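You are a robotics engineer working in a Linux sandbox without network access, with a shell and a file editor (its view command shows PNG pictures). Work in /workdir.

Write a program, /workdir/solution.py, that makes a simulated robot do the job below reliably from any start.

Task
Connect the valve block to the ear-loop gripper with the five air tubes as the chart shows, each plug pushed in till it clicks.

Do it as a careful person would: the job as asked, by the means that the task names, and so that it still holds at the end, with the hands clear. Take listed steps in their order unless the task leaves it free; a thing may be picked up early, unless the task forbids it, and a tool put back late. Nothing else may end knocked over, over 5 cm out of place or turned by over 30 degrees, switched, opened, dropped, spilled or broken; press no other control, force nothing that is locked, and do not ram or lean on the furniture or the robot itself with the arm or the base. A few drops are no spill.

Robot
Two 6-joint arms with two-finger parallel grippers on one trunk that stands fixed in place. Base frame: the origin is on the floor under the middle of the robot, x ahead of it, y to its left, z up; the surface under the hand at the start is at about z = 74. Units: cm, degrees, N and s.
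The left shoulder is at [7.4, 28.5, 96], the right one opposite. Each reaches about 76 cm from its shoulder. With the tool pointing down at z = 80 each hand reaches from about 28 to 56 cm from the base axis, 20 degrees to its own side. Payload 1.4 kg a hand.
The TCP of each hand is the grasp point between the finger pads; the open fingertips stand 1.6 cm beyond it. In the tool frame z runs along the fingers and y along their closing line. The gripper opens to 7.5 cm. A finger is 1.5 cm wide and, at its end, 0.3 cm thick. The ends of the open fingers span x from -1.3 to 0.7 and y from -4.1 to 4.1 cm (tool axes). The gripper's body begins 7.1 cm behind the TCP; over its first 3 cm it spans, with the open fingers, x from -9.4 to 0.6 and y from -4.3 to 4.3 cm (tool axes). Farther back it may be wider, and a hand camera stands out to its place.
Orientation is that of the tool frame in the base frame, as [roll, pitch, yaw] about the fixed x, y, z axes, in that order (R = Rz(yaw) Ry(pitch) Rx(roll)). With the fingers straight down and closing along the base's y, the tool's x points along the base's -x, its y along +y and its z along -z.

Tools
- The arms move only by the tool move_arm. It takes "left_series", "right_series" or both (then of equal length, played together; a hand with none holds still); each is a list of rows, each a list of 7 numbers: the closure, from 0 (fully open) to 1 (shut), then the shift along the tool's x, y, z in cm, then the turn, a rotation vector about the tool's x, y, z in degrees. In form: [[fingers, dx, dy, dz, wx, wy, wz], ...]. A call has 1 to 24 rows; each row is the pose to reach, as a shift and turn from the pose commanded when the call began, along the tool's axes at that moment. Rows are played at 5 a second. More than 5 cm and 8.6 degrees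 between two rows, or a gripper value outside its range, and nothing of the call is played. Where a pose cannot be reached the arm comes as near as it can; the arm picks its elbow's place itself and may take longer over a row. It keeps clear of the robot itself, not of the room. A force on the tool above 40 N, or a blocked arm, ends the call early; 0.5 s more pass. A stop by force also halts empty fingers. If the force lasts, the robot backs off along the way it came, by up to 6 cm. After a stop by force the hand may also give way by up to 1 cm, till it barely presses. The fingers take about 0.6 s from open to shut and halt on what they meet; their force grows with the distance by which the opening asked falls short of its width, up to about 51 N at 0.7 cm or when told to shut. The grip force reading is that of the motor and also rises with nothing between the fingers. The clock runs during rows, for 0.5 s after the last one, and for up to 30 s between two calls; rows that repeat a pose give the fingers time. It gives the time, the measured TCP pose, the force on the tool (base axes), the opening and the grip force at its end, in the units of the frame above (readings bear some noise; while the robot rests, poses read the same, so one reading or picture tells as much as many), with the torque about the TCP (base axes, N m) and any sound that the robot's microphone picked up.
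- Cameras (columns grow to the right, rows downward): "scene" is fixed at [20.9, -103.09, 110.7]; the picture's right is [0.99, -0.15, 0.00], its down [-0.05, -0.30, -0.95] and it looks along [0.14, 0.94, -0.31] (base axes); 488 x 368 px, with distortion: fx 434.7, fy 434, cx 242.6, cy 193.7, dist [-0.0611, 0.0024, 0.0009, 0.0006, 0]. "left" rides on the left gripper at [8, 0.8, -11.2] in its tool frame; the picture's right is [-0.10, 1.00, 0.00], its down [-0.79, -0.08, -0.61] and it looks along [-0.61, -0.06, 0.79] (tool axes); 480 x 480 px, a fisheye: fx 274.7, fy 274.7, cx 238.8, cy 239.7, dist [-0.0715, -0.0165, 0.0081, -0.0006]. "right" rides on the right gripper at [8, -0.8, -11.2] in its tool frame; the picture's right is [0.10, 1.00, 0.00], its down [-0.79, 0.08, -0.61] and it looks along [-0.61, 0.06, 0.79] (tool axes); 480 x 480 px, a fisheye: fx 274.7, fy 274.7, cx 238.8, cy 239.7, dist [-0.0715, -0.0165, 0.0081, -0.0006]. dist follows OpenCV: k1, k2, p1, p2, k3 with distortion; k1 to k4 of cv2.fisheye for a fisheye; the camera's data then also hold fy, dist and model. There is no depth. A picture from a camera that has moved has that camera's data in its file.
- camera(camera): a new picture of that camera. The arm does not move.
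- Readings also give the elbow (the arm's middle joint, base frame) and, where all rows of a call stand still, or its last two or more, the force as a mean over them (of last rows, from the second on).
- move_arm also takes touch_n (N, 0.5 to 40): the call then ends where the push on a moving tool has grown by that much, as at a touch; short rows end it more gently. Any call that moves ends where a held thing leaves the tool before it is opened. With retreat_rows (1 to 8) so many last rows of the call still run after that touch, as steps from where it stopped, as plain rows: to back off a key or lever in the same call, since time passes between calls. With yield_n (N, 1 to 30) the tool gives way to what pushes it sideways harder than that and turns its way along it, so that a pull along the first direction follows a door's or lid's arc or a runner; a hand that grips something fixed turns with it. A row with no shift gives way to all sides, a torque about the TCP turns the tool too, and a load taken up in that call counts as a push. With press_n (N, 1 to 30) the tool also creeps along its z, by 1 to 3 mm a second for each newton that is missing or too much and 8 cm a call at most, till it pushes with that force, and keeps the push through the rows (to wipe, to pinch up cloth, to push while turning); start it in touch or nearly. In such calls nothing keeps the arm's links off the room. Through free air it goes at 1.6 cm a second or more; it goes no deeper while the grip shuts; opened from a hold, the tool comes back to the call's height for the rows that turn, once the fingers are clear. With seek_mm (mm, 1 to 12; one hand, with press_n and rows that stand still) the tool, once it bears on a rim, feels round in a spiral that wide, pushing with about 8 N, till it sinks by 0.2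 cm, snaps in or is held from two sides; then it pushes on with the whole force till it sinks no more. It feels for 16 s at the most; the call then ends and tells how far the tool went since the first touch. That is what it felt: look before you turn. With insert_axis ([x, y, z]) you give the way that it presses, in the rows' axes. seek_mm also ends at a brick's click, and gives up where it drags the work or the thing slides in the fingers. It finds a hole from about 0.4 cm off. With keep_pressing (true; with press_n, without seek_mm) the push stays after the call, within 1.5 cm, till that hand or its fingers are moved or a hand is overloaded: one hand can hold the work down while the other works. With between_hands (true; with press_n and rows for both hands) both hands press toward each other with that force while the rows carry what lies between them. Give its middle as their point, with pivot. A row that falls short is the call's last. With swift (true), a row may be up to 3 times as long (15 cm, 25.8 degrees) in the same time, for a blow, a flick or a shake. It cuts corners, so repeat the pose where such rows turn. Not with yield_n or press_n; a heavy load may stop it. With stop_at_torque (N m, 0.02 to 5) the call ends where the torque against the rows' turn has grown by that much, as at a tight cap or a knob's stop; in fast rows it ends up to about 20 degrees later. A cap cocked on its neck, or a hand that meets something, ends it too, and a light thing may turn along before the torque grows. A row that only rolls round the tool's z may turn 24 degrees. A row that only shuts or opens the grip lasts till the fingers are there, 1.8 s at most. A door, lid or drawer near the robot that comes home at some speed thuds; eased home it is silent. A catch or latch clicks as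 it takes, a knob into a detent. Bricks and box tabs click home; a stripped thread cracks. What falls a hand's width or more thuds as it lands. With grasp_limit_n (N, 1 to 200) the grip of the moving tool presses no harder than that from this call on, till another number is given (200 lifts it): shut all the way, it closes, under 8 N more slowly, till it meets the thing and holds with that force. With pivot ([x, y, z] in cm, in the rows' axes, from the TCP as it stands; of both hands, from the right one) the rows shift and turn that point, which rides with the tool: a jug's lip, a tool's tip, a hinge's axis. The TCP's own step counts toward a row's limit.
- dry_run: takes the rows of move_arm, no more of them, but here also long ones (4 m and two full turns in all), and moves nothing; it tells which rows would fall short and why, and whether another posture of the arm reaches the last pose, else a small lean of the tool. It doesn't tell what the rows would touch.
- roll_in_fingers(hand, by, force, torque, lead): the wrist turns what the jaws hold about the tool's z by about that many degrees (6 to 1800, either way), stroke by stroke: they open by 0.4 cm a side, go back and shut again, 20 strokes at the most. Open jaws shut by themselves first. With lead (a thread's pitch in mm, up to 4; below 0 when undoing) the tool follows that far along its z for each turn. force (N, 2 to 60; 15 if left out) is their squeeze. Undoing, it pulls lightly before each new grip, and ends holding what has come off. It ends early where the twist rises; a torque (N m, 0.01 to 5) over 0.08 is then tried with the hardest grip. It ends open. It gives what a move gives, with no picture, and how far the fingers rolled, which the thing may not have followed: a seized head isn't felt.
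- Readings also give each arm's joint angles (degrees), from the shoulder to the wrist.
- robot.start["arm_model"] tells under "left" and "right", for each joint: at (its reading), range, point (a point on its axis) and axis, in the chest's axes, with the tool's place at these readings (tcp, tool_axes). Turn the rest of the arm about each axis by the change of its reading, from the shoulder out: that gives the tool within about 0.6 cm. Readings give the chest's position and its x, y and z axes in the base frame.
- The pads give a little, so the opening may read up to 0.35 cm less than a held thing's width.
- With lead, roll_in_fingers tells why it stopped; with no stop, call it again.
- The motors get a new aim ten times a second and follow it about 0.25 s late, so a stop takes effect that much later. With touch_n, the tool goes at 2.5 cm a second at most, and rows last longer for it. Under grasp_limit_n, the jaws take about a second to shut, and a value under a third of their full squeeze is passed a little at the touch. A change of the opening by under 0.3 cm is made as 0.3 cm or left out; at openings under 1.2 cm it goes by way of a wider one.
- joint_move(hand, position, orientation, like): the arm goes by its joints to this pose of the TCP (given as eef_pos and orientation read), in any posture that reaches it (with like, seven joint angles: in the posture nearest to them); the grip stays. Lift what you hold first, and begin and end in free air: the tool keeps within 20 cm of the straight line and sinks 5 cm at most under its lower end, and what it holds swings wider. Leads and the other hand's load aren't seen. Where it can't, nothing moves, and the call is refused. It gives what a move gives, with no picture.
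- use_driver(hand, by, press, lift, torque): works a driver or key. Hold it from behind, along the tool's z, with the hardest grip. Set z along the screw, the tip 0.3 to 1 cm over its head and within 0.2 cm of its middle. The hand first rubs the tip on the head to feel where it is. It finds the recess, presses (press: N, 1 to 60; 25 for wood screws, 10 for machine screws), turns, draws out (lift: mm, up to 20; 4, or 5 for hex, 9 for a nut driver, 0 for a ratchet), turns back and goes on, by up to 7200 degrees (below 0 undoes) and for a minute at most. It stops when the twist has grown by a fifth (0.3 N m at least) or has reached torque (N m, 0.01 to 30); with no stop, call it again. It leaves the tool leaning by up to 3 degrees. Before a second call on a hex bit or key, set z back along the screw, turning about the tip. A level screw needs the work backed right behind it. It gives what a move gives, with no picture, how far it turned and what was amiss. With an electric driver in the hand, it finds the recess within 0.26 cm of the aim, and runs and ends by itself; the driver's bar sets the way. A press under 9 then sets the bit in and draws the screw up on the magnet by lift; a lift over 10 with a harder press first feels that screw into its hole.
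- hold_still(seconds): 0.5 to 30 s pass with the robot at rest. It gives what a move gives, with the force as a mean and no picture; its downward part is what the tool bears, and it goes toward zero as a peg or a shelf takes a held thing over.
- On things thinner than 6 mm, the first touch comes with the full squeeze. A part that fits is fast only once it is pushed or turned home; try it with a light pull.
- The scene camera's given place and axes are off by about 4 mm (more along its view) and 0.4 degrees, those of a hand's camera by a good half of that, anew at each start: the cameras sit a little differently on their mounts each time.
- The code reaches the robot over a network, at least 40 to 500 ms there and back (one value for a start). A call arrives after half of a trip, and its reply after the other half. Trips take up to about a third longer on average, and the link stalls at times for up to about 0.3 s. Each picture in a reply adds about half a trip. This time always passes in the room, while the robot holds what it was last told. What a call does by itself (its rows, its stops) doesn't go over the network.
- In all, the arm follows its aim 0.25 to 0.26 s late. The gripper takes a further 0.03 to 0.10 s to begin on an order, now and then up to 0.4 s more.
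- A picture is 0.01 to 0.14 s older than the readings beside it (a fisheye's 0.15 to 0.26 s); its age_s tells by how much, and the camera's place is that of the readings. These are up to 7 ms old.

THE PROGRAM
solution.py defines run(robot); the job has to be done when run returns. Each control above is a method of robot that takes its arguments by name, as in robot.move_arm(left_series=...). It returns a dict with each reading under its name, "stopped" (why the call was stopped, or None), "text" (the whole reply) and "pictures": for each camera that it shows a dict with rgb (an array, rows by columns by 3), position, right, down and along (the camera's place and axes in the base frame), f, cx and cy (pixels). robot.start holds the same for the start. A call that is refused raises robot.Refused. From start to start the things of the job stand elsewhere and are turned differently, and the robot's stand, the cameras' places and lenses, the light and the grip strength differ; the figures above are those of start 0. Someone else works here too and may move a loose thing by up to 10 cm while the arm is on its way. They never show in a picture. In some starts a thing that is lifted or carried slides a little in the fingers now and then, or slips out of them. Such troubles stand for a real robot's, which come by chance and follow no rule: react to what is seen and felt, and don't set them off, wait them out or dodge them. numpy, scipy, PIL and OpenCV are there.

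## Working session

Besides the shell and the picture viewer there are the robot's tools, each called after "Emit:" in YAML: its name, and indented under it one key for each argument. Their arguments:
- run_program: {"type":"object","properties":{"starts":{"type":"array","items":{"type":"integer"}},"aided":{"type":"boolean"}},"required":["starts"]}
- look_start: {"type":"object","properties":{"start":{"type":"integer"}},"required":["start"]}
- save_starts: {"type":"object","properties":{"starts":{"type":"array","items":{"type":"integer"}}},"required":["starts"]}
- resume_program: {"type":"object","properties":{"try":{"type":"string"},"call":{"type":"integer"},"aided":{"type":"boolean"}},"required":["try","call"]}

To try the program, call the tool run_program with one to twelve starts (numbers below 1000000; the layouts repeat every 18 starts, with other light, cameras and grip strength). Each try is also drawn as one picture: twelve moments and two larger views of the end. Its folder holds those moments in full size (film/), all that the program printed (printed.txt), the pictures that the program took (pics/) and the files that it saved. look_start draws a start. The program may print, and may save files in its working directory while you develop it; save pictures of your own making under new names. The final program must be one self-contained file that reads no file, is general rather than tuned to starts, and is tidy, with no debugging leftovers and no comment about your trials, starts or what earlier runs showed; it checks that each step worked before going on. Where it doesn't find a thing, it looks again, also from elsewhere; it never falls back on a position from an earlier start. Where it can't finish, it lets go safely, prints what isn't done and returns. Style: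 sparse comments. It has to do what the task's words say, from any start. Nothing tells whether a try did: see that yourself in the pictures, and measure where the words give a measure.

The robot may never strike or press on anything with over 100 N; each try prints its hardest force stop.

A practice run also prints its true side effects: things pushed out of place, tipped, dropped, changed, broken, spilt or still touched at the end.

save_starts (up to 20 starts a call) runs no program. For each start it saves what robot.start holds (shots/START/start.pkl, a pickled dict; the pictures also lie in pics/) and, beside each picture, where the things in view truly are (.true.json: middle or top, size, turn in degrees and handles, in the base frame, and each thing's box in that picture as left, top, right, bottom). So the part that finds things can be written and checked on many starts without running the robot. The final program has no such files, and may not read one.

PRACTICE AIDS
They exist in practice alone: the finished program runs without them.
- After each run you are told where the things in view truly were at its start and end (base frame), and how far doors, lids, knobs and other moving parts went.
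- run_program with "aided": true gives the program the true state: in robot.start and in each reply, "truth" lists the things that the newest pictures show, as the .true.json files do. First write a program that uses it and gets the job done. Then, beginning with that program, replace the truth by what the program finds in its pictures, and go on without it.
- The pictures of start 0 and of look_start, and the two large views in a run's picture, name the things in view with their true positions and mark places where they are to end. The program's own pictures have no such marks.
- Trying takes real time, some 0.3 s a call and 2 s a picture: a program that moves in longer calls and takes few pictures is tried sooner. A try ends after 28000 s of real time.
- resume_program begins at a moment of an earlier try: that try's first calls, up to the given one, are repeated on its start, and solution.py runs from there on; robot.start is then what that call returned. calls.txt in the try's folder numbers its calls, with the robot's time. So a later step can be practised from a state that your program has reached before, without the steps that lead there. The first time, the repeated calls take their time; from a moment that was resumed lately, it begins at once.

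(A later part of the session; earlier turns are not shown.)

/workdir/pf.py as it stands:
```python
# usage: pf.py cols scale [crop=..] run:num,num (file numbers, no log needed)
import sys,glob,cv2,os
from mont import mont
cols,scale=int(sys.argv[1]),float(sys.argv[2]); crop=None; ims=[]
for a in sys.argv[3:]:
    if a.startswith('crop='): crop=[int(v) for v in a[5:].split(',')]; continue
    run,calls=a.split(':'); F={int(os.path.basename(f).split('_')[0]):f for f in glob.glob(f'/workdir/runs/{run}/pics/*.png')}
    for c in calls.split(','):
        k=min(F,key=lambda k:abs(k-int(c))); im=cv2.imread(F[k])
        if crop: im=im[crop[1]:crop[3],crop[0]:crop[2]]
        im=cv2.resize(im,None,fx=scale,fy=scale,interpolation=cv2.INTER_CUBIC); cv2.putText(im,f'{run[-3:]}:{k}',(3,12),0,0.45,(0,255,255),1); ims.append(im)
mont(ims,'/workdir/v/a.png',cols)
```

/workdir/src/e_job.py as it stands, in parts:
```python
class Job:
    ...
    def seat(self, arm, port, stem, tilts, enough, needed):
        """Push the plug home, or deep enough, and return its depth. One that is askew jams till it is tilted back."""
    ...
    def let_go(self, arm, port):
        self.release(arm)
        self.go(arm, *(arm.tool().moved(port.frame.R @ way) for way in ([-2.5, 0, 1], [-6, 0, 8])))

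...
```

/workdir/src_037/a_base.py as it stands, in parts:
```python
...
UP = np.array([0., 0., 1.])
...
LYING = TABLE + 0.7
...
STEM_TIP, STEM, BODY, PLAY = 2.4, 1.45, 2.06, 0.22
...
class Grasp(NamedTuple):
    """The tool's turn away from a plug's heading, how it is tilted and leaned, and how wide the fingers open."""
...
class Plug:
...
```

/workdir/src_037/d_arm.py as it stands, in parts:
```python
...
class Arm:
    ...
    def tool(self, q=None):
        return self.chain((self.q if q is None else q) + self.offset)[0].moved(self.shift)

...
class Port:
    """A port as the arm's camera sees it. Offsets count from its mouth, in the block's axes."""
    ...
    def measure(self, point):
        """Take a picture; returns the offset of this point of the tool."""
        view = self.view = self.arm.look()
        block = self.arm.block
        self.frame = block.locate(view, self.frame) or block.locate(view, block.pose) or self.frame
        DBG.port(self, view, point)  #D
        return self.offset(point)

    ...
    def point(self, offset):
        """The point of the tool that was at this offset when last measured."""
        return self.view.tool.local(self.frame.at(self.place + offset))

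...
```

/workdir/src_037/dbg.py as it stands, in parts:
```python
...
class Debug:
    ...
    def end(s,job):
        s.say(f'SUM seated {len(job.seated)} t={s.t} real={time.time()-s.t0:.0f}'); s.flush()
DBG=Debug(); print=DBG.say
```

View /workdir/v/a.png

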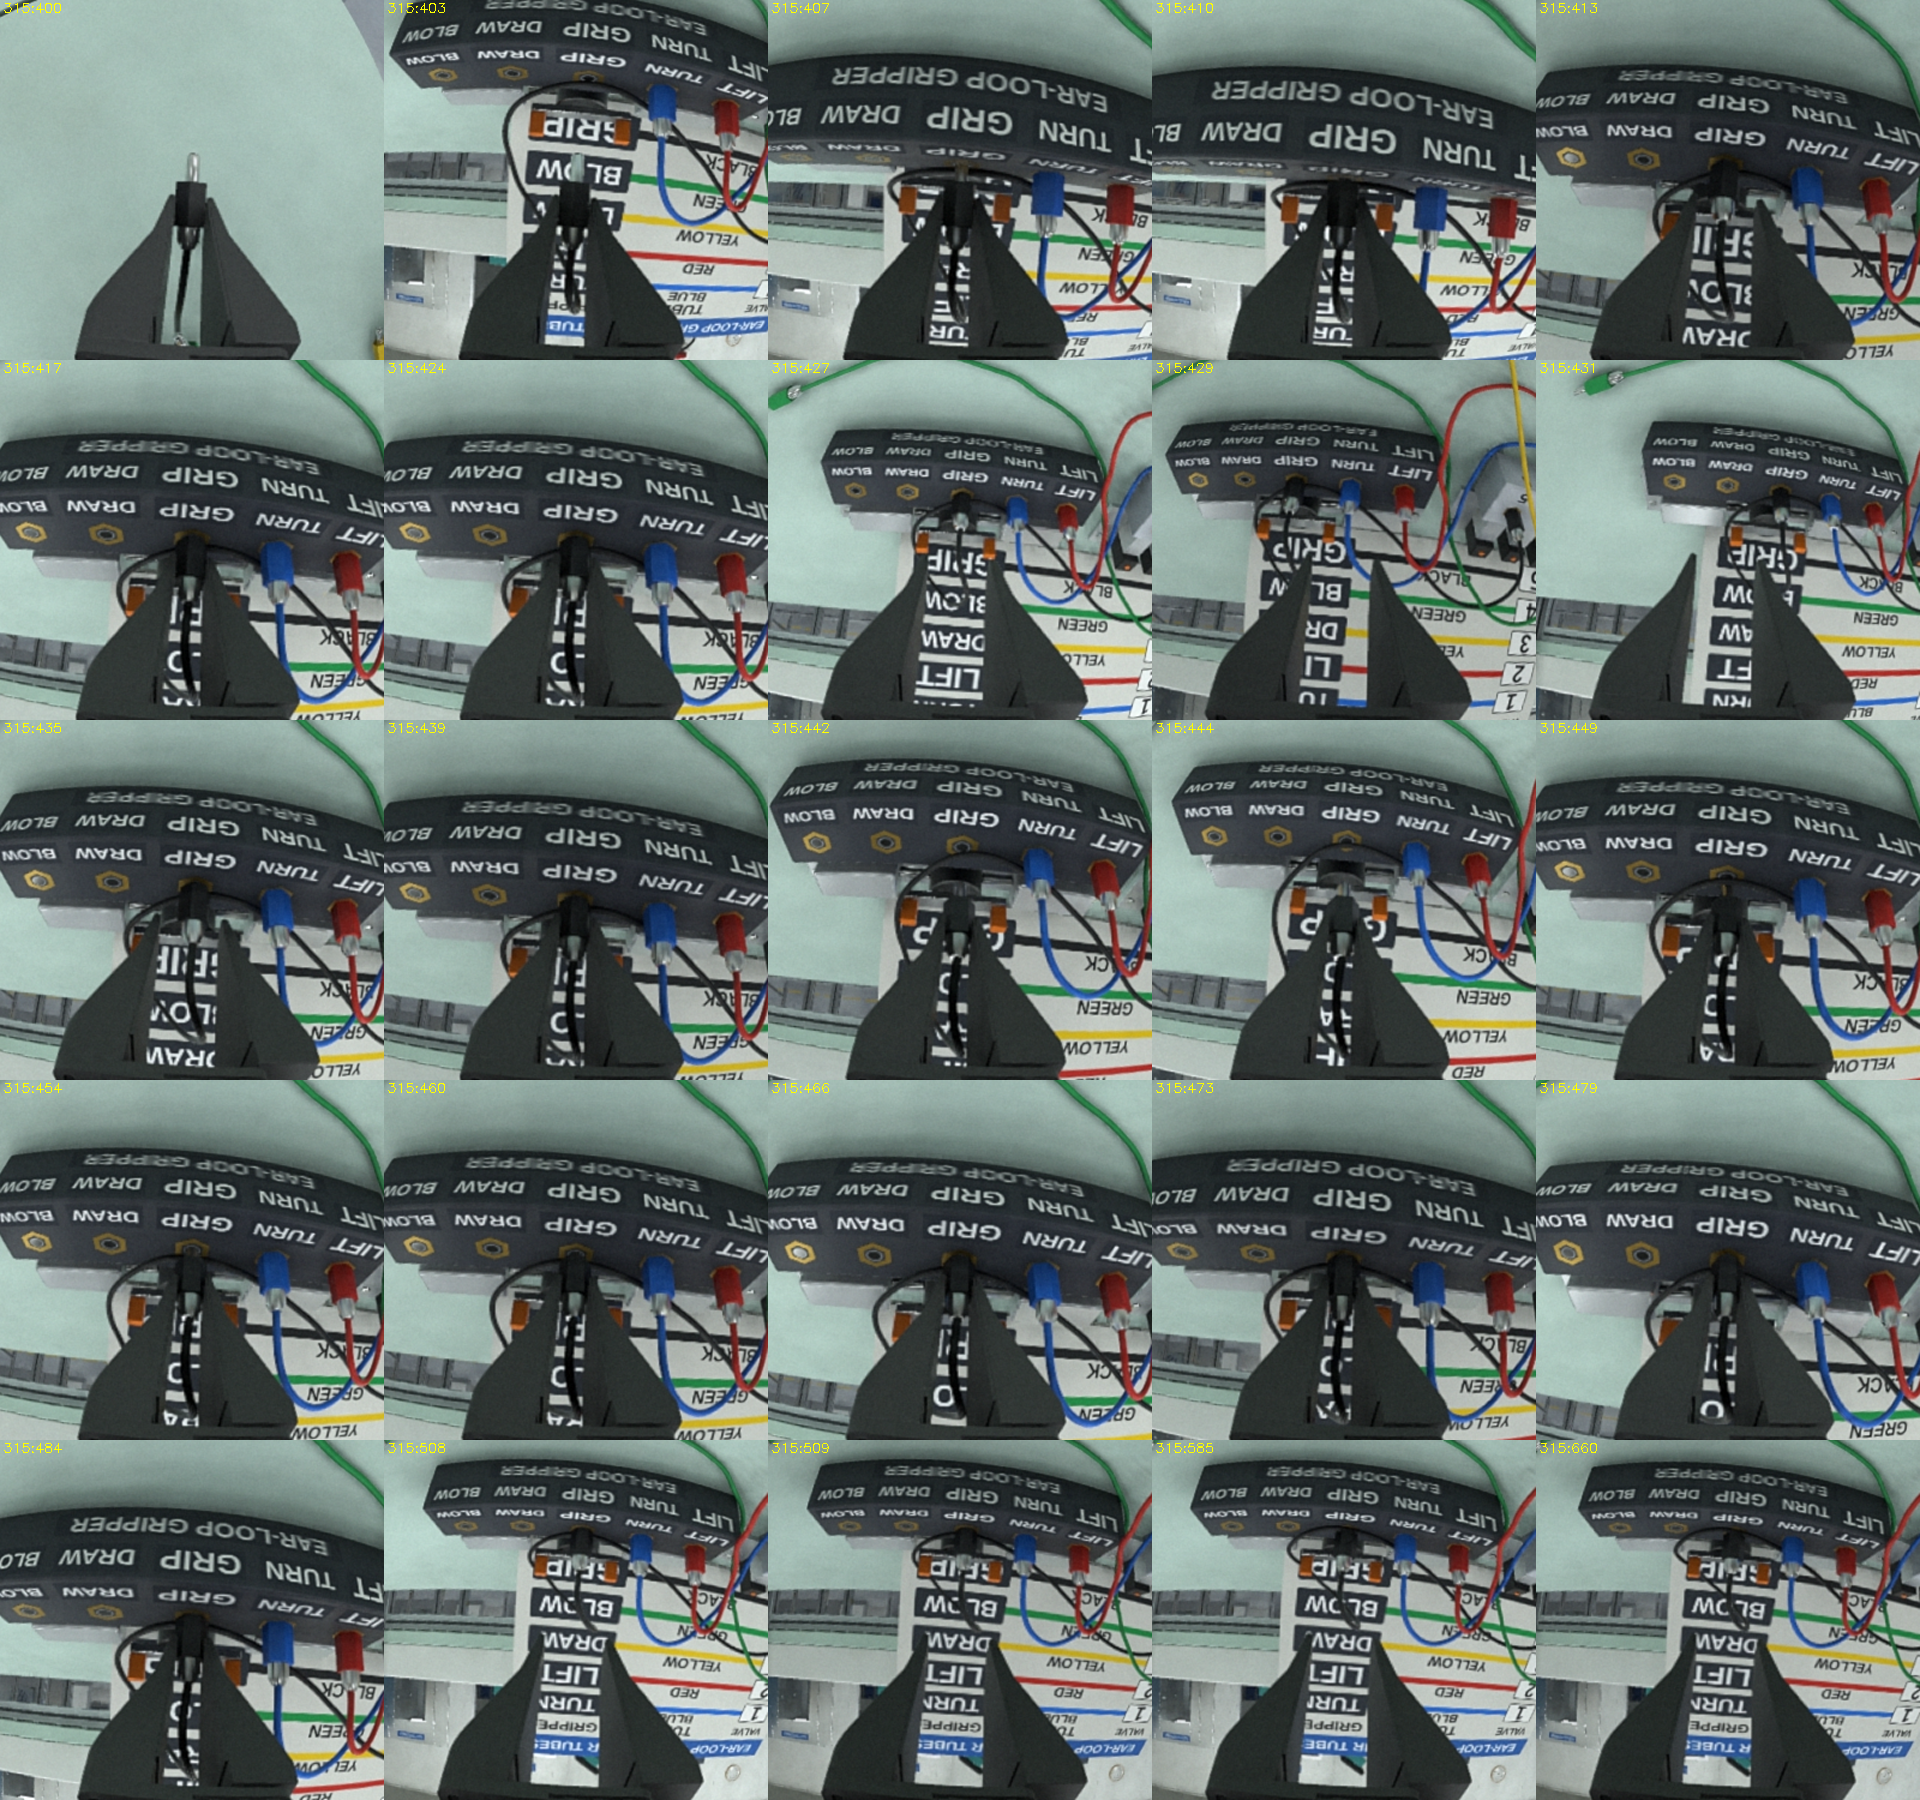

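```bash
cd /workdir && cat > x_cal.py <<'E'
DBG.rounds = -1
E
python3 build.py x_cal.py; python3 - <<'E'
import glob,os
C=[l.split() for l in open('/workdir/runs/038_start315/calls.txt')]
cams=[c for c in C if c[3]=='camera']
F=sorted((int(os.path.basename(f).split('_')[0]),os.path.basename(f)) for f in glob.glob('/workdir/runs/038_start315/pics/*.png'))
F=[f for f in F if f[0]>0]
print(len(cams),len(F))
for c,f in zip(cams,F):
    if 390<=f[0]<=512 or f[0]>1230: print(c[0],c[1],f[1][:-4],end=' | ')
E
```

```text
93496 6434
485 485
343 616.8 390_left | 344 617.9 391_right | 346 621.9 393_right | 348 625.6 395_right | 350 629.3 397_right | 353 633.7 400_right | 355 638.9 403_right | 357 642.5 405_right | 359 647.1 407_right | 362 653.7 410_right | 365 658.4 413_right | 367 662.0 415_right | 369 664.8 417_right | 375 675.7 424_right | 378 680.2 427_right | 380 682.5 429_right | 382 684.9 431_right | 383 685.8 432_right | 386 690.1 435_right | 388 693.5 437_right | 390 696.4 439_right | 393 700.2 442_right | 395 706.2 444_right | 397 709.6 447_right | 399 714.0 449_right | 402 719.0 452_right | 404 723.5 454_right | 410 734.7 460_right | 416 745.4 466_right | 422 756.8 473_right | 428 768.0 479_right | 433 777.5 484_right | 440 788.4 492_left | 441 789.5 493_right | 443 792.2 495_left | 444 793.2 496_right | 446 796.5 498_left | 447 797.5 499_right | 449 800.1 501_left | 450 801.1 502_right | 452 804.2 504_left | 453 805.2 505_right | 456 810.5 508_right | 457 811.3 509_right | 460 815.9 512_right | 1162 1987.2 1231_right | 1167 1996.3 1236_right | 1174 2007.0 1243_left | 1175 2008.0 1244_right | 1177 2010.8 1246_left | 1178 2011.8 1247_right | 1180 2015.0 1250_left | 1181 2016.0 1251_right | 1183 2018.6 1253_left | 1184 2019.7 1254_right | 1186 2023.0 1256_left | 1187 2024.1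 1257_right | 1190 2029.4 1260_right | 1192 2031.6 1262_right | 1194 2034.1 1264_right | 1195 2035.0 1265_right | 1198 2039.5 1268_right | 1200 2043.0 1270_right | 1202 2045.7 1272_right | 1205 2049.5 1275_right | 1207 2055.5 1277_right | 1209 2058.9 1279_right | 1211 2063.3 1281_right | 1217 2074.3 1287_right | 1223 2085.2 1293_right | 1226 2090.0 1296_right | 1228 2092.2 1298_right | 1230 2094.7 1300_right | 1231 2095.6 1301_right | 1234 2100.0 1304_right | 1236 2103.4 1306_right | 1238 2106.2 1308_right | 1241 2109.9 1311_right | 1243 2116.0 1313_right | 1245 2119.5 1315_right | 1247 2123.9 1318_right | 1251 2131.4 1322_right | 1254 2136.2 1325_right | 1258 2142.7 1329_left | 1259 2144.0 1330_right | 1261 2148.4 1332_right | 1263 2152.0 1334_right | 1265 2155.4 1336_right | 1275 2173.5 1346_left | 1276 2174.6 1347_right | 1278 2179.1 1349_right | 1280 2182.8 1351_right | 1282 2186.3 1353_right | 1285 2190.8 1356_right | 1287 2196.5 1358_right | 1289 2200.2 1360_right | 1291 2204.6 1362_right | 1296 2216.6 1367_right | 1299 2221.4 1370_right | 1303 2228.5 1374_left | 1304 2229.4 1375_right | 1306 2234.5 1377_right | 1308 2238.1 1380_right | 1310 2241.6 1382_right | 1313 2246.0 1385_right | 1315 2252.2 1387_right | 1317 2255.6 1389_right | 1319 2260.0 1391_right | 1322 2267.0 1394_right | 1325 2271.9 1397_right | 1328 2277.7 1400_left | 1331 2283.7 1403_right | 1333 2286.0 1405_right | 1337 2293.2 1409_left | 1338 2293.9 1410_right | 
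```

Emit:
run_program:
  starts: [315]
  aided: true

```text
start 315: the program ran to its end; ended at 21 s after 17 calls; force stops 0; side effects: none; picture: runs/039_start315/film.png
truly, at the start (base frame, cm): blue air tube middle [25.6, -4.1, 74.3]; blue plug middle [28.5, 24.6, 74.7], turned -6.0 degrees; blue plug middle [22.7, -32.7, 74.7], turned -6.0 degrees; red air tube middle [32.4, -10.0, 74.3]; red plug middle [32.8, 18.8, 74.7], turned -1.0 degrees; red plug middle [32.0, -38.8, 74.7], turned -1.0 degrees; yellow air tube middle [19.3, -12.5, 74.3]; yellow plug middle [18.2, 16.3, 74.7], turned 2.0 degrees; yellow plug middle [20.4, -41.3, 74.7], turned 2.0 degrees; green air tube middle [37.6, -8.7, 74.3]; green plug middle [39.1, 20.0, 74.7], turned -3.0 degrees; green plug middle [36.1, -37.5, 74.7], turned -3.0 degrees; black air tube middle [33.6, -22.0, 74.3]; black plug middle [33.9, 6.8, 74.7], turned -1.0 degrees; black plug middle [33.4, -50.8, 74.7], turned -1.0 degrees; tube chart middle [65.5, -11.7, 87.3], turned -92.0 degrees
truly, at the end (base frame, cm): blue air tube middle [25.6, -4.1, 74.3]; blue plug middle [28.5, 24.6, 74.7], turned -6.0 degrees; blue plug middle [22.7, -32.7, 74.7], turned -6.0 degrees; red air tube middle [32.4, -10.0, 74.3]; red plug middle [32.8, 18.8, 74.7], turned -1.0 degrees; red plug middle [32.0, -38.8, 74.7], turned -1.0 degrees; yellow air tube middle [19.3, -12.5, 74.3]; yellow plug middle [18.2, 16.3, 74.7], turned 2.0 degrees; yellow plug middle [20.4, -41.3, 74.7], turned 2.0 degrees; green air tube middle [37.6, -8.7, 74.3]; green plug middle [39.1, 20.0, 74.7], turned -3.0 degrees; green plug middle [36.1, -37.5, 74.7], turned -3.0 degrees; black air tube middle [33.6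, -22.0, 74.3]; black plug middle [33.9, 6.8, 74.7], turned -1.0 degrees; black plug middle [33.4, -50.8, 74.7], turned -1.0 degrees; tube chart middle [65.5, -11.7, 87.3], turned -92.0 degrees
[17] SUM seated 0 t=18.9 real=25
```

```bash
cd /workdir && sed -i "s/s.say(f'SUM seated {len(job.seated)} t={s.t} real={time.time()-s.t0:.0f}'); s.flush()/s.say(f'SUM seated {len(job.seated)} t={s.t} real={time.time()-s.t0:.0f}'); s.state(job); s.flush()/" src/dbg.py && tail -3 src/dbg.py && python3 build.py x_cal.py; python3 pf.py 5 1.2 crop=80,40,400,340 038_start315:1260,1272,1275,1277,1279,1281,1287,1293,1296,1308,1311,1313,1315,1318,1322
```

```text
    def end(s,job):
        s.say(f'SUM seated {len(job.seated)} t={s.t} real={time.time()-s.t0:.0f}'); s.state(job); s.flush()
DBG=Debug(); print=DBG.say
93510 6434
```

Emit:
run_program:
  starts: [315]
  aided: true

```text
start 315: the program ran to its end; ended at 21 s after 17 calls; force stops 0; side effects: none; picture: runs/040_start315/film.png
truly, at the start (base frame, cm): blue air tube middle [25.6, -4.1, 74.3]; blue plug middle [28.5, 24.6, 74.7], turned -6.0 degrees; blue plug middle [22.7, -32.7, 74.7], turned -6.0 degrees; red air tube middle [32.4, -10.0, 74.3]; red plug middle [32.8, 18.8, 74.7], turned -1.0 degrees; red plug middle [32.0, -38.8, 74.7], turned -1.0 degrees; yellow air tube middle [19.3, -12.5, 74.3]; yellow plug middle [18.2, 16.3, 74.7], turned 2.0 degrees; yellow plug middle [20.4, -41.3, 74.7], turned 2.0 degrees; green air tube middle [37.6, -8.7, 74.3]; green plug middle [39.1, 20.0, 74.7], turned -3.0 degrees; green plug middle [36.1, -37.5, 74.7], turned -3.0 degrees; black air tube middle [33.6, -22.0, 74.3]; black plug middle [33.9, 6.8, 74.7], turned -1.0 degrees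; black plug middle [33.4, -50.8, 74.7], turned -1.0 degrees; tube chart middle [65.5, -11.7, 87.3], turned -92.0 degrees
truly, at the end (base frame, cm): blue air tube middle [25.6, -4.1, 74.3]; blue plug middle [28.5, 24.6, 74.7], turned -6.0 degrees; blue plug middle [22.7, -32.7, 74.7], turned -6.0 degrees; red air tube middle [32.4, -10.0, 74.3]; red plug middle [32.8, 18.8, 74.7], turned -1.0 degrees; red plug middle [32.0, -38.8, 74.7], turned -1.0 degrees; yellow air tube middle [19.3, -12.5, 74.3]; yellow plug middle [18.2, 16.3, 74.7], turned 2.0 degrees; yellow plug middle [20.4, -41.3, 74.7], turned 2.0 degrees; green air tube middle [37.6, -8.7, 74.3]; green plug middle [39.1, 20.0, 74.7], turned -3.0 degrees; green plug middle [36.1, -37.5, 74.7], turned -3.0 degrees; black air tube middle [33.6, -22.0, 74.3]; black plug middle [33.9, 6.8, 74.7], turned -1.0 degrees; black plug middle [33.4, -50.8, 74.7], turned -1.0 degrees; tube chart middle [65.5, -11.7, 87.3], turned -92.0 degrees
[17] SUM seated 0 t=19.1 real=26
```

View /workdir/v/a.png

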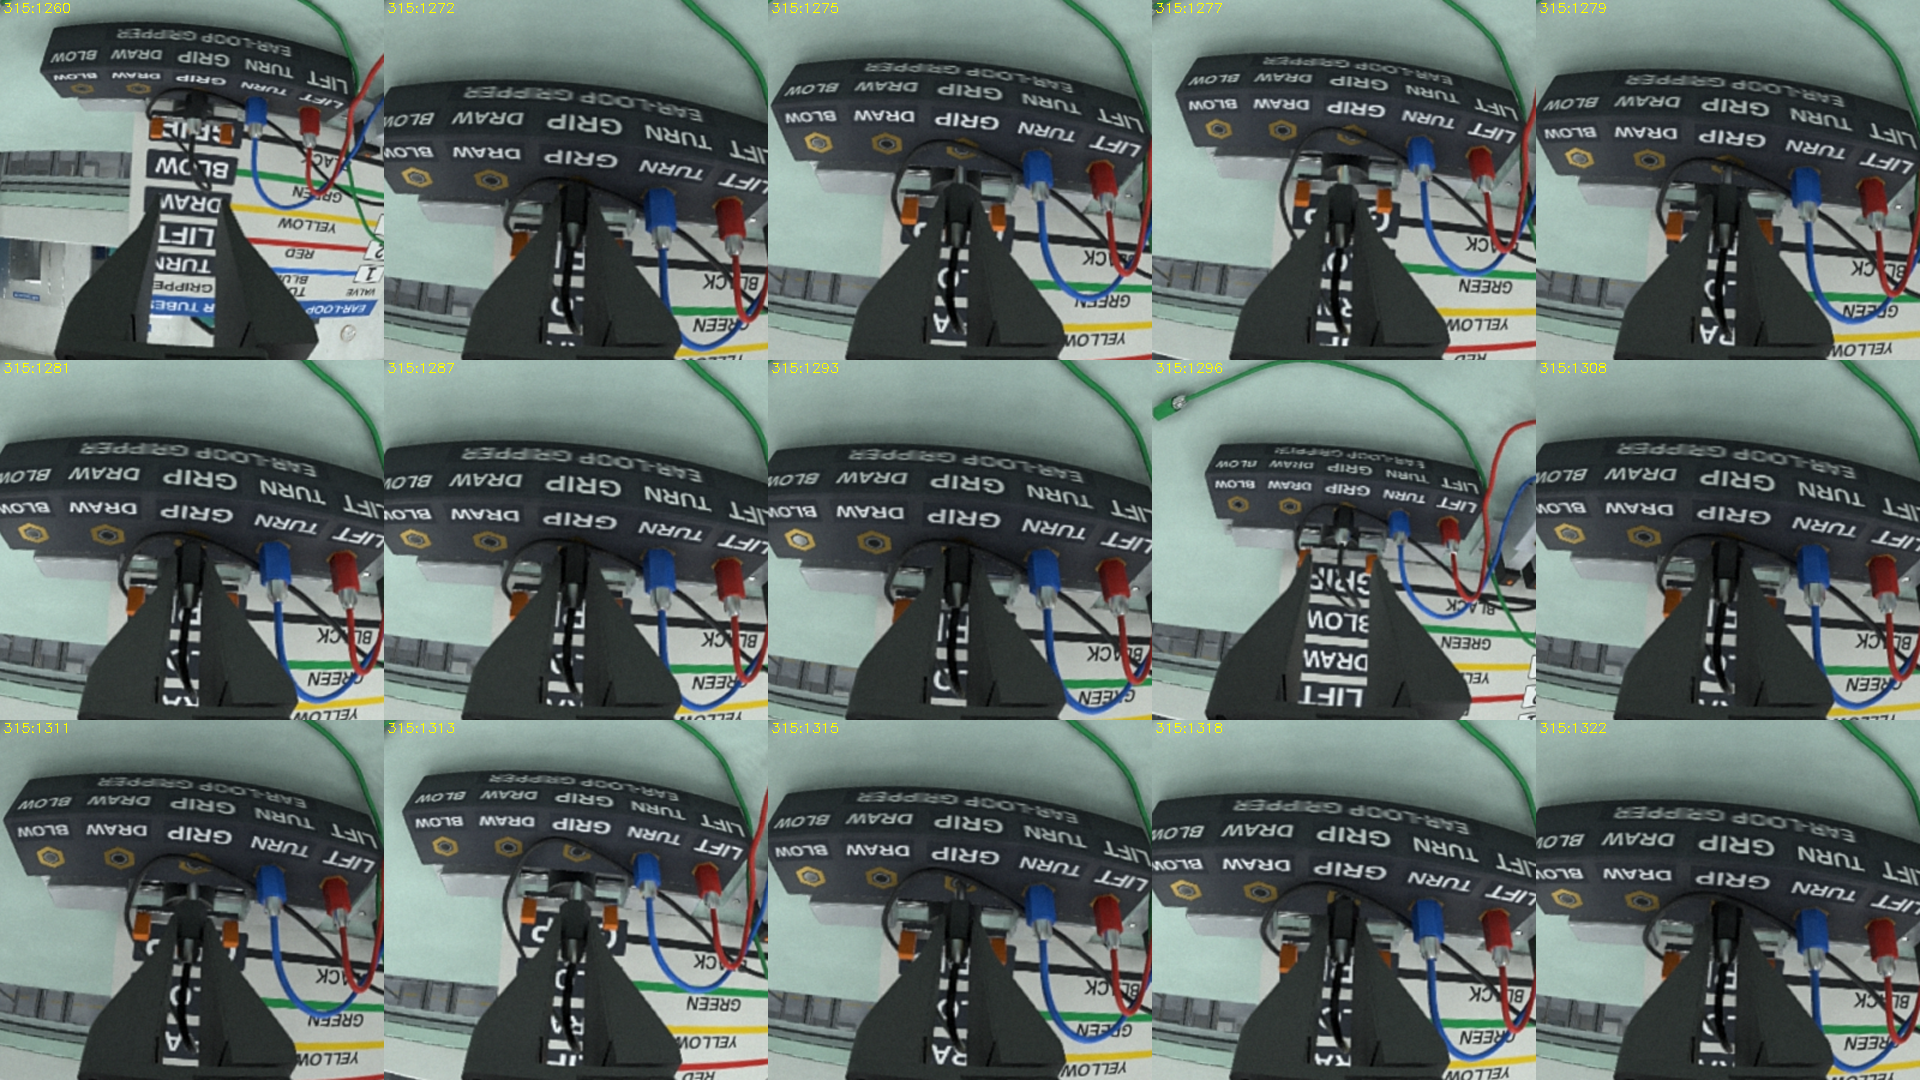

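```bash
cd /workdir && cat > x_stop.py <<'E'
def body(job):
    arm = job.arms[1]
    arm.closure = 1.0
    port = Port(arm, 'black')
    port.measure(np.array([0.1, 0, 1.6]))
    stem = port.point(-1.0 * UP)
    job.holding = arm, Plug('black', np.array([32, -26, LYING]), -90, 1, None), Grasp()
    _play = job.play
    def play(plans, *a, **k):
        try: _play(plans, *a, **k)
        finally: print('   play', arm.tool().p, 'aim', arm.tool(arm.aim).p, arm.aim - arm.q, DBG.last['right_contact_force'], arm.width)
    job.play = play
    job.seat(arm, port, stem, [50], STEM + 1, 0.5)
    job.let_go(arm, port)
E
python3 res2.py 040_start315 black:right,yellow:right,green:right x_stop.py
```

```text
99205 6434
```

Emit:
resume_program:
  try: "038_start315"
  call: 427
  aided: true

```text
start 315: the program ran to its end; ended at 782 s after 7 calls; force stops 0; side effects: none; picture: runs/041_start315/film.png
truly, at the start (base frame, cm): blue air tube middle [25.6, -4.1, 74.3]; blue plug middle [28.5, 24.6, 74.7], turned -6.0 degrees; blue plug middle [22.7, -32.7, 74.7], turned -6.0 degrees; red air tube middle [32.4, -10.0, 74.3]; red plug middle [32.8, 18.8, 74.7], turned -1.0 degrees; red plug middle [32.0, -38.8, 74.7], turned -1.0 degrees; yellow air tube middle [19.3, -12.5, 74.3]; yellow plug middle [18.2, 16.3, 74.7], turned 2.0 degrees; yellow plug middle [20.4, -41.3, 74.7], turned 2.0 degrees; green air tube middle [37.6, -8.7, 74.3]; green plug middle [39.1, 20.0, 74.7], turned -3.0 degrees; green plug middle [36.1, -37.5, 74.7], turned -3.0 degrees; black air tube middle [33.6, -22.0, 74.3]; black plug middle [33.9, 6.8, 74.7], turned -1.0 degrees; black plug middle [33.4, -50.8, 74.7], turned -1.0 degrees; tube chart middle [65.5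, -11.7, 87.3], turned -92.0 degrees
truly, at the end (base frame, cm): blue air tube middle [42.8, -7.3, 80.8]; blue plug middle [44.5, 8.9, 78.7], turned 30.0 degrees; blue plug middle [44.5, -22.3, 78.7], turned 143.0 degrees; red air tube middle [40.5, -8.5, 79.4]; red plug middle [44.5, 4.7, 78.7], turned 28.0 degrees; red plug middle [44.5, -18.1, 78.7], turned 153.0 degrees; yellow air tube middle [32.4, -13.8, 78.2]; yellow plug middle [44.5, 0.5, 78.7], turned 30.0 degrees; yellow plug middle [20.8, -35.2, 74.8], turned -171.0 degrees; green air tube middle [40.9, -18.2, 78.5]; green plug middle [44.5, -3.7, 78.7], turned 32.0 degrees; green plug middle [36.5, -41.2, 74.8], turned 15.0 degrees; black air tube middle [48.0, -21.8, 81.6]; black plug middle [44.5, -7.9, 78.7], turned 27.0 degrees; black plug middle [44.5, -26.5, 78.8], turned 180.0 degrees; tube chart middle [65.5, -11.7, 87.3], turned -92.0 degrees
[7] SUM seated 7 t=781.5 real=1606
```

```bash
cd /workdir && cp final_037.py solution.py && ls && cat runs/041_start315/log.txt | head -100
```

```text
__pycache__
_res.py
arm.py
blk0.pkl
blk0.py
blk1.pkl
blk1.py
blk2.pkl
blk2.py
build.py
cal1.pkl
cal1.py
cal2.py
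cam.py
dev.py
e1.py
e19.py
e2.py
e20.py
e21.py
e22.py
e23.py
e24.py
e25.py
e26.py
e3.py
e4.py
ed.py
exp1.py
final_029.py
final_031.py
final_037.py
geo1.py
geo2.py
kin.py
lg.py
lim.py
mont.py
mv.py
off.py
p1.py
p2.py
p3.py
p4.py
pf.py
pics
ports.pkl
pv.py
res.py
res2.py
runs
seated.pkl
shots
solution.py
src
src_009
src_014
src_015
src_018
src_019
src_022
src_023
src_027
src_028
src_029
src_031
src_033
src_037
start0
stiff.py
stiff2.py
t1.py
t10.py
t11.py
t12.py
t13.py
t14.py
t15.py
t16.py
t17.py
t2.py
t20.py
t21.py
t22.py
t23.py
t24.py
t25.pkl
t25.py
t26.py
t27.py
t28.py
t29.py
t3.py
t30.py
t31.py
t32.py
t33.py
t34.py
t35.py
t35a.pkl
t35b.pkl
t36.py
t37.py
t38.pkl
t38.py
t39.py
t4.py
t40.py
t41.py
t42.py
t43.py
t44.py
t45.py
t4b.py
t5.py
t6.py
t7.py
t8.py
t9.py
v
x1.py
x2.py
x3.py
x_cal.py
x_drop.py
x_ent.py
x_few.py
x_firm.py
x_hook.py
x_push.py
x_rake.py
x_stop.py
[1]    tip [0.23 0.01 1.37] held [0.5  0.18] 0.6 w 1.22 m 16 true [44.6, -26.5, 78.9] 180.0 3
[1]    seat 50
[2]    !! None ['heard: snap']
[2]    play [ 43.8  -26.57  79.99] aim [ 37.98 -27.1   75.37] [0.25 4.14 2.63 6.52 0.25 0.2 ] [-10.4, -0.5, 24.9] 1.25
[2]    push 15 of 28 [ 0.32 -0.04 -0.15]
[3]    play [ 43.14 -26.6   79.46] aim [ 30.01 -27.83  73.27] [ 0.26  5.28  4.72 18.72 -0.08  0.03] [-0.2, 0.0, 21.4] 1.25
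[3]    push 20 of 28 [-0.33 -0.07 -0.67]
[4]    play [ 44.13 -26.49  80.47] aim [ 44.88 -26.4   81.4 ] [ 0.02 -0.92 -0.34 -0.77  0.01 -0.02] [-3.1, 0.2, -0.3] 1.25
[5]    tip [ 0.95  0.   -1.04] held [0.6  0.03] 0.8 w 1.25 m 16 true [44.5, -26.5, 78.7] 180.0 1
[6]    play [ 44.49 -26.48  80.72] aim [ 44.88 -26.4   81.4 ] [ 0.06 -0.86 -0.32  0.15  0.02 -0.01] [-1.9, 0.1, 0.0] 2.74
[7]    play [ 38.93 -26.6   88.6 ] aim [ 38.87 -26.47  89.5 ] [ 0.41 -1.51 -0.9   2.08  0.44  0.4 ] [-0.3, -1.5, -2.3] 2.74
[7] SUM seated 7 t=781.5 real=1606
```

```bash
cd /workdir && cat src/d_arm.py
```

```text
class Link:
    """The robot's controls, with a count of the plugs heard to click in less those heard to pop out."""

    def __init__(self, robot):
        self.robot, self.start, self.clicks = robot, robot.start, 0

    def call(self, control, **arguments):
        try:
            reply = getattr(self.robot, control)(**arguments)
        except self.robot.Refused as refusal:
            raise Trouble(f"{control} was refused: {refusal}")
        heard = "".join(line for line in reply["text"].splitlines() if line.startswith("heard"))
        self.clicks += heard.count("snap") - heard.count("pop")
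        if heard and control == "camera": print("   !! camera", heard)  #D
        return reply


class Arm:
    """Kinematics, calibration and the commanded pose of one arm.

    Joint vectors are as the motors read them; poses are true ones, that is with the calibrated joint offsets.
    """

    JOINTS = [0, 1, 3, 4, 5, 6]
    STIFFNESS = np.array([67, 67, 67, 8.3, 8.3, 8.3])
    FRICTION = np.array([0.17, 0.72, 0.55, 0.27, 0.35, 0.25])
    FINGERTIPS = np.array([[0.69, -3.96, 1.6], [0.69, 3.96, 1.6]])
    FINGERS = [[(242, 199), (233, 201), (219, 232), (146, 316), (140, 345), (242, 345)],
               [(235, 199), (244, 201), (258, 228), (316, 276), (342, 330), (235, 345)]]

    def __init__(self, link, side, block):
        self.link, self.side, self.block = link, side, block
        self.sign = 1 if side == "left" else -1
        start, model = link.start, link.start["arm_model"][side]
        chest = Pose(np.array(start["chest position"]), np.array(start["chest axes"]).T)
        self.zero, self.limits = (np.array(model[key])[self.JOINTS] for key in ("at", "range"))
        self.points = chest.at(np.array(model["point"])[self.JOINTS])
        self.axes = np.array([unit(chest.R @ model["axis"][j]) for j in self.JOINTS])
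        self.home = Pose(chest.at(model["tcp"]), nearest_turn(chest.R @ np.array(model["tool_axes"]).T))
        self.offset, self.shift = np.zeros(6), np.zeros(3)
        self.sag = np.zeros(6)
        self.closure = 0.0
        self.touch = -0.5
        self.note(start)
        self.aim = self.q
        picture, tool = start["pictures"][side], self.tool()
        axes = nearest_turn(np.c_[picture["right"], picture["down"], picture["along"]])
        self.mount = Pose(tool.local(picture["position"]), tool.R.T @ axes)
        self.finger_shift = np.zeros(2)
        self.sightings = []
        self.misfits = [0.0]

    def chain(self, q):
        """The tool's pose at these angles, and a point and the axis of each joint."""
        link, points, axes = Pose(np.zeros(3), np.eye(3)), [], []
        for point, R, axis in zip(self.points, turn(self.axes * (q - self.zero)[:, None]), self.axes):
            points.append(link.at(point))
            axes.append(link.R @ axis)
            link = Pose(link.at(point - R @ point), link.R @ R)
        return Pose(link.at(self.home.p), link.R @ self.home.R), np.array(points), np.array(axes)

    def angles(self, pose, q):
        for _ in range(40):
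            tool, points, axes = self.chain(q)
            error = np.r_[pose.p - tool.p, np.radians(turn_of(pose.R @ tool.R.T)) * 15]
            if np.linalg.norm(error) < 0.002:
                return q
            J = np.r_[np.cross(axes, tool.p - points).T, 15 * axes.T]
            step = np.degrees(np.linalg.solve(J.T @ J + 0.3 * np.eye(6), J.T @ error))
            q = q + step * min(1, 25 / np.abs(step).max())
        return None

    def tool(self, q=None):
        return self.chain((self.q if q is None else q) + self.offset)[0].moved(self.shift)

    def leeway(self, q):
        return np.minimum(q - self.limits[:, 0], self.limits[:, 1] - q).min()

    def reach(self, pose, margin=1.0):
        """Joint angles for this pose, or None where they come closer than the margin to a limit."""
        bearing = np.degrees(np.arctan2(*(pose.p - self.points[0])[1::-1]))
        q = self.angles(pose.moved(-self.shift), np.array([-bearing, 25, 85, 50, 90, 0]))
        return q - self.offset if q is not None and self.leeway(q - self.offset) >= margin else None

    def need(self, pose):
        q = self.reach(pose)
        if q is None:
            raise Trouble(f"the {self.side} arm does not reach {pose.p.round(1)}")
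        return q

    def note(self, reply):
        read = np.array(reply[f"{self.side}_joint angles"])[self.JOINTS]
        pose = Pose(np.array(reply[f"{self.side}_eef_pos"]),
                    Rotation.from_euler("xyz", reply[f"{self.side}_orientation"], degrees=True).as_matrix())
        q = self.angles(pose, read)
        self.q = read if q is None else q
        self.width = reply[f"{self.side}_grip_width"]

    def open_to(self, width):
        self.closure = float(np.clip(1 - width / 7.5, 0, 1))

    def trail(self, way):
        """How far the joints stay behind their aims when they move this way."""
        return self.sag + self.FRICTION * np.sign(way) * (np.abs(way) > 0.05)

    def lead(self, path):
        return [q + self.trail(q - last) for last, q in zip([self.q] + path, path)]

    def learn_sag(self, way):
        """After a move through free air; a wide gap means that the command is not where it was thought to be."""
        gap = self.aim - self.q - self.trail(way)
        self.aim = self.aim - (gap - np.clip(gap, -0.9, 0.9))
        self.sag = np.clip(self.sag + 0.2 * np.clip(gap, -0.6, 0.6) * (np.abs(way) > 2), -1, 1)

    def run_up(self, pose, back):
        """A last stretch of the way to this pose along which no joint stands still, as a change of angles."""
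        q = self.need(pose)
        tool, points, axes = self.chain(q + self.offset)
        J = np.r_[np.cross(axes, tool.at(HELD) - points).T * np.pi / 180, axes.T]
        ways = [np.linalg.solve(J, np.r_[-back, spin]) for spin in itertools.product((0, -2, 2, -4, 4), repeat=3)]
        ways = [way for way in ways if self.leeway(q - way) > 0] or ways[:1]
        enough = np.array([1, 1.6, 2, 2.5, 2.5, 1.5])
        return max(ways, key=lambda way: np.minimum(np.abs(way) / enough, 1).sum() - 0.02 * np.abs(way).sum())

    def glide(self, pose, way, trail):
        """Aims for a steady approach. Short steps stick and slip; this ends the same way each time."""
        q = self.need(pose)
        return [q - way] * 2 + [q - way * left + trail for left in np.linspace(5 / 6, 0, 6)]

    def pressing(self, force):
        """What to add to the aims so that the soft joints press a held plug straight down with this force."""
        tool, points, axes = self.chain(self.q + self.offset)
        torques = np.cross(axes, tool.at(HELD) - points) @ (-UP * force) / 100
        return np.degrees(torques / self.STIFFNESS)

    def strongest_push(self):
        """Beyond this force the aim would lie in the robot's stand, or so far off that the arm counts as blocked."""
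        here = self.chain(self.q)[0]
        for force in range(12, 28):
            aim = self.chain(self.q + self.pressing(force + 1))[0]
            if aim.at(self.mount.p)[0] < STAND + 2.1 or np.linalg.norm(turn_of(aim.R @ here.R.T)) > 39.5:
                return force
        return 28

    def steps(self, aims, pace):
        """The aims, with as many between them as the row limits ask for."""
        out, last = [], self.aim
        for aim in aims:
            for count in itertools.count(1):
                between = [last + (aim - last) * k / count for k in range(count + 1)]
                poses = [self.chain(q)[0] for q in between]
                if all(np.linalg.norm(b.p - a.p) < 4.5 * pace and np.linalg.norm(turn_of(a.R.T @ b.R)) < 8.2 * pace
                       for a, b in zip(poses, poses[1:])):
                    break
            out += between[1:]
            last = aim
        return out

    def rows(self, aims):
        start = self.chain(self.aim)[0]
        poses = [self.chain(aim)[0] for aim in aims]
        return [np.r_[self.closure, start.local(pose.p), turn_of(start.R.T @ pose.R)].tolist() for pose in poses]

    def view(self, picture, q=None):
        tool = self.tool(q)
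        spread = self.width * np.array([9.5, -0.8])
        hand = [np.array(finger) + way * spread for finger, way in zip(self.FINGERS, (-1, 1))]
        hand.append(np.array([(85., 316.), (400, 316), (400, 480), (85, 480)]))
        hand = [(outline - [239.5, 0]) * [self.sign, 1] + [239.5, 0] + self.finger_shift for outline in hand]
        return View(picture, Pose(tool.at(self.mount.p), tool.R @ self.mount.R), tool, hand)

    def look(self):
        reply = self.link.call("camera", camera=self.side)
        DBG.picture(self, reply)  #D
        return self.view(reply["pictures"][self.side])

    def calibrate_mount(self, views):
        """Place the camera by where the open fingertips show; the brightest of several pictures sets them off."""
        light = np.max([view.rgb.max(2) for view in views], 0)
        light = cv2.resize(light, None, fx=4, fy=4, interpolation=cv2.INTER_CUBIC)
        view = views[-1]
        expected = view.project(view.tool.at(self.FINGERTIPS))
        tips = []
        for x, y in np.int32(4 * expected):
            window = light[y - 44:y + 56, x - 40:x + 40]
            _, labels = cv2.connectedComponents(np.uint8(window < np.percentile(window, [8, 80]).mean()))
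            finger = labels == np.bincount(labels[-1], labels[-1] > 0).argmax()
            top = finger.any(1).argmax()
            tips.append([(x - 39.5 + np.nonzero(finger[top:top + 14])[1].mean()) / 4 - 0.5, (y - 44 + top) / 4 - 0.5])
        across = [np.eye(3) - np.outer(ray, ray) for ray in view.rays(tips) @ view.tool.R]
        place = np.linalg.solve(sum(across), sum(A @ tip for A, tip in zip(across, self.FINGERTIPS)))
        print(self.side, "mount", place - self.mount.p)  #D
        if np.linalg.norm(place - self.mount.p) < 1.0:
            self.mount.p = place
            self.finger_shift = np.mean(tips - expected, 0)

    def sight(self, view, block_pose):
        """Remember where the camera stood as seen from the block."""
        self.sightings.append((self.q, Pose(block_pose.local(view.camera.p), block_pose.R.T @ view.camera.R)))

    def calibrate_joints(self):
        """Fit the joint offsets and the level block's place to all sightings."""
        def block_pose(x):
            return Pose(np.array([x[6], x[7], BLOCK_TOP]), turn(UP * x[8]))

        def errors(x):
            out, block = [x[:6] / [0.5, 0.6, 0.6, 3, 3, 3]], block_pose(x)
            for q, camera in self.sightings:
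                tool = self.chain(q + x[:6])[0]
                out += [(tool.at(self.mount.p) - block.at(camera.p)) / 0.2,
                        turn_of(tool.R @ self.mount.R @ (block.R @ camera.R).T) / 0.6]
            return np.concatenate(out)

        fit = least_squares(errors, np.r_[self.offset, self.block.pose.p[:2], self.block.pose.yaw], loss="soft_l1")
        self.offset, self.block.pose = fit.x[:6], block_pose(fit.x)
        print(self.side, "offsets", self.offset, "block", fit.x[6:], "res", np.abs(fit.fun[6:6 + 6 * len(self.sightings)]).reshape(-1, 6).max(0))  #D

    def calibrate_place(self, view):
        """The block does not tell how far ahead the hand truly is; the edge of the robot's stand does."""
        edges = []
        for y in np.clip(view.camera.p[1], -28, 28) + np.array([-7, 7]):
            grid = plane(np.array([STAND_EDGE, y, STAND_FOOT]), [1, 0, 0], [0, 1, 0], 4, 2, 0.05)
            grey = np.median(view.sample(view.grey, grid), 1)
            k = np.convolve(grey, np.repeat([1, -1], 12), "valid").argmax() + 12
            if view.sample(view.open_part, grid)[k - 12].all() and grey[k + 6] > 1.6 * grey[k - 7]:
                edges.append(grid[k, 0, 0])
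        print(self.side, "edges", edges)  #D
        if edges:
            self.shift = np.array([np.clip(STAND_EDGE - min(edges), -2.5, 2.5), 0, 0])
            self.block.pose = self.block.pose.moved(self.shift)


class Port:
    """A port as the arm's camera sees it. Offsets count from its mouth, in the block's axes."""

    def __init__(self, arm, colour):
        self.arm, self.colour, self.place = arm, colour, arm.block.port_of(colour)
        self.frame, self.view = arm.block.pose, None

    def measure(self, point):
        """Take a picture; returns the offset of this point of the tool."""
        view = self.view = self.arm.look()
        block = self.arm.block
        self.frame = block.locate(view, self.frame) or block.locate(view, block.pose) or self.frame
        DBG.port(self, view, point)  #D
        return self.offset(point)

    def offset(self, point):
        return self.frame.local(self.view.tool.at(point)) - self.place

    def point(self, offset):
        """The point of the tool that was at this offset when last measured."""
        return self.view.tool.local(self.frame.at(self.place + offset))

    def pose(self, point, offset, tilt=TILT):
        """The tool's pose, in front of the block, that brings this point of it to this offset."""
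        R = self.frame.R @ tool_turn(180, tilt - 90)
        return Pose(self.frame.at(self.place + offset) - R @ point, R)


@cache
def hand_points(width):
    """Points on the outside of the hand and its camera, in the tool frame."""
    z = np.arange(1.6, -20, -1.0)
    knots = [-20, -11, -10, -7.1, -5.5, -2.5, 1.6]
    back = np.interp(z, knots, [-8.5, -8.5, -9.4, -9.4, -7, -4.4, -1.0])
    half = np.interp(z, knots, [4, 4, 4.6, 4.4, width / 2 + 2.4, width / 2 + 1.7, width / 2 + 0.3])
    points = [(b + (0.7 - b) * u, h * v, depth) for depth, b, h in zip(z, back, half)
              for u in np.linspace(0, 1, 6) for v in (-1, -0.5, 0, 0.5, 1) if u in (0, 1) or abs(v) == 1]
    return np.array(points + list(itertools.product(np.arange(1.5, 11, 1.5), (-2.6, 0, 2.6), (-14.5, -12, -9.8))))
```

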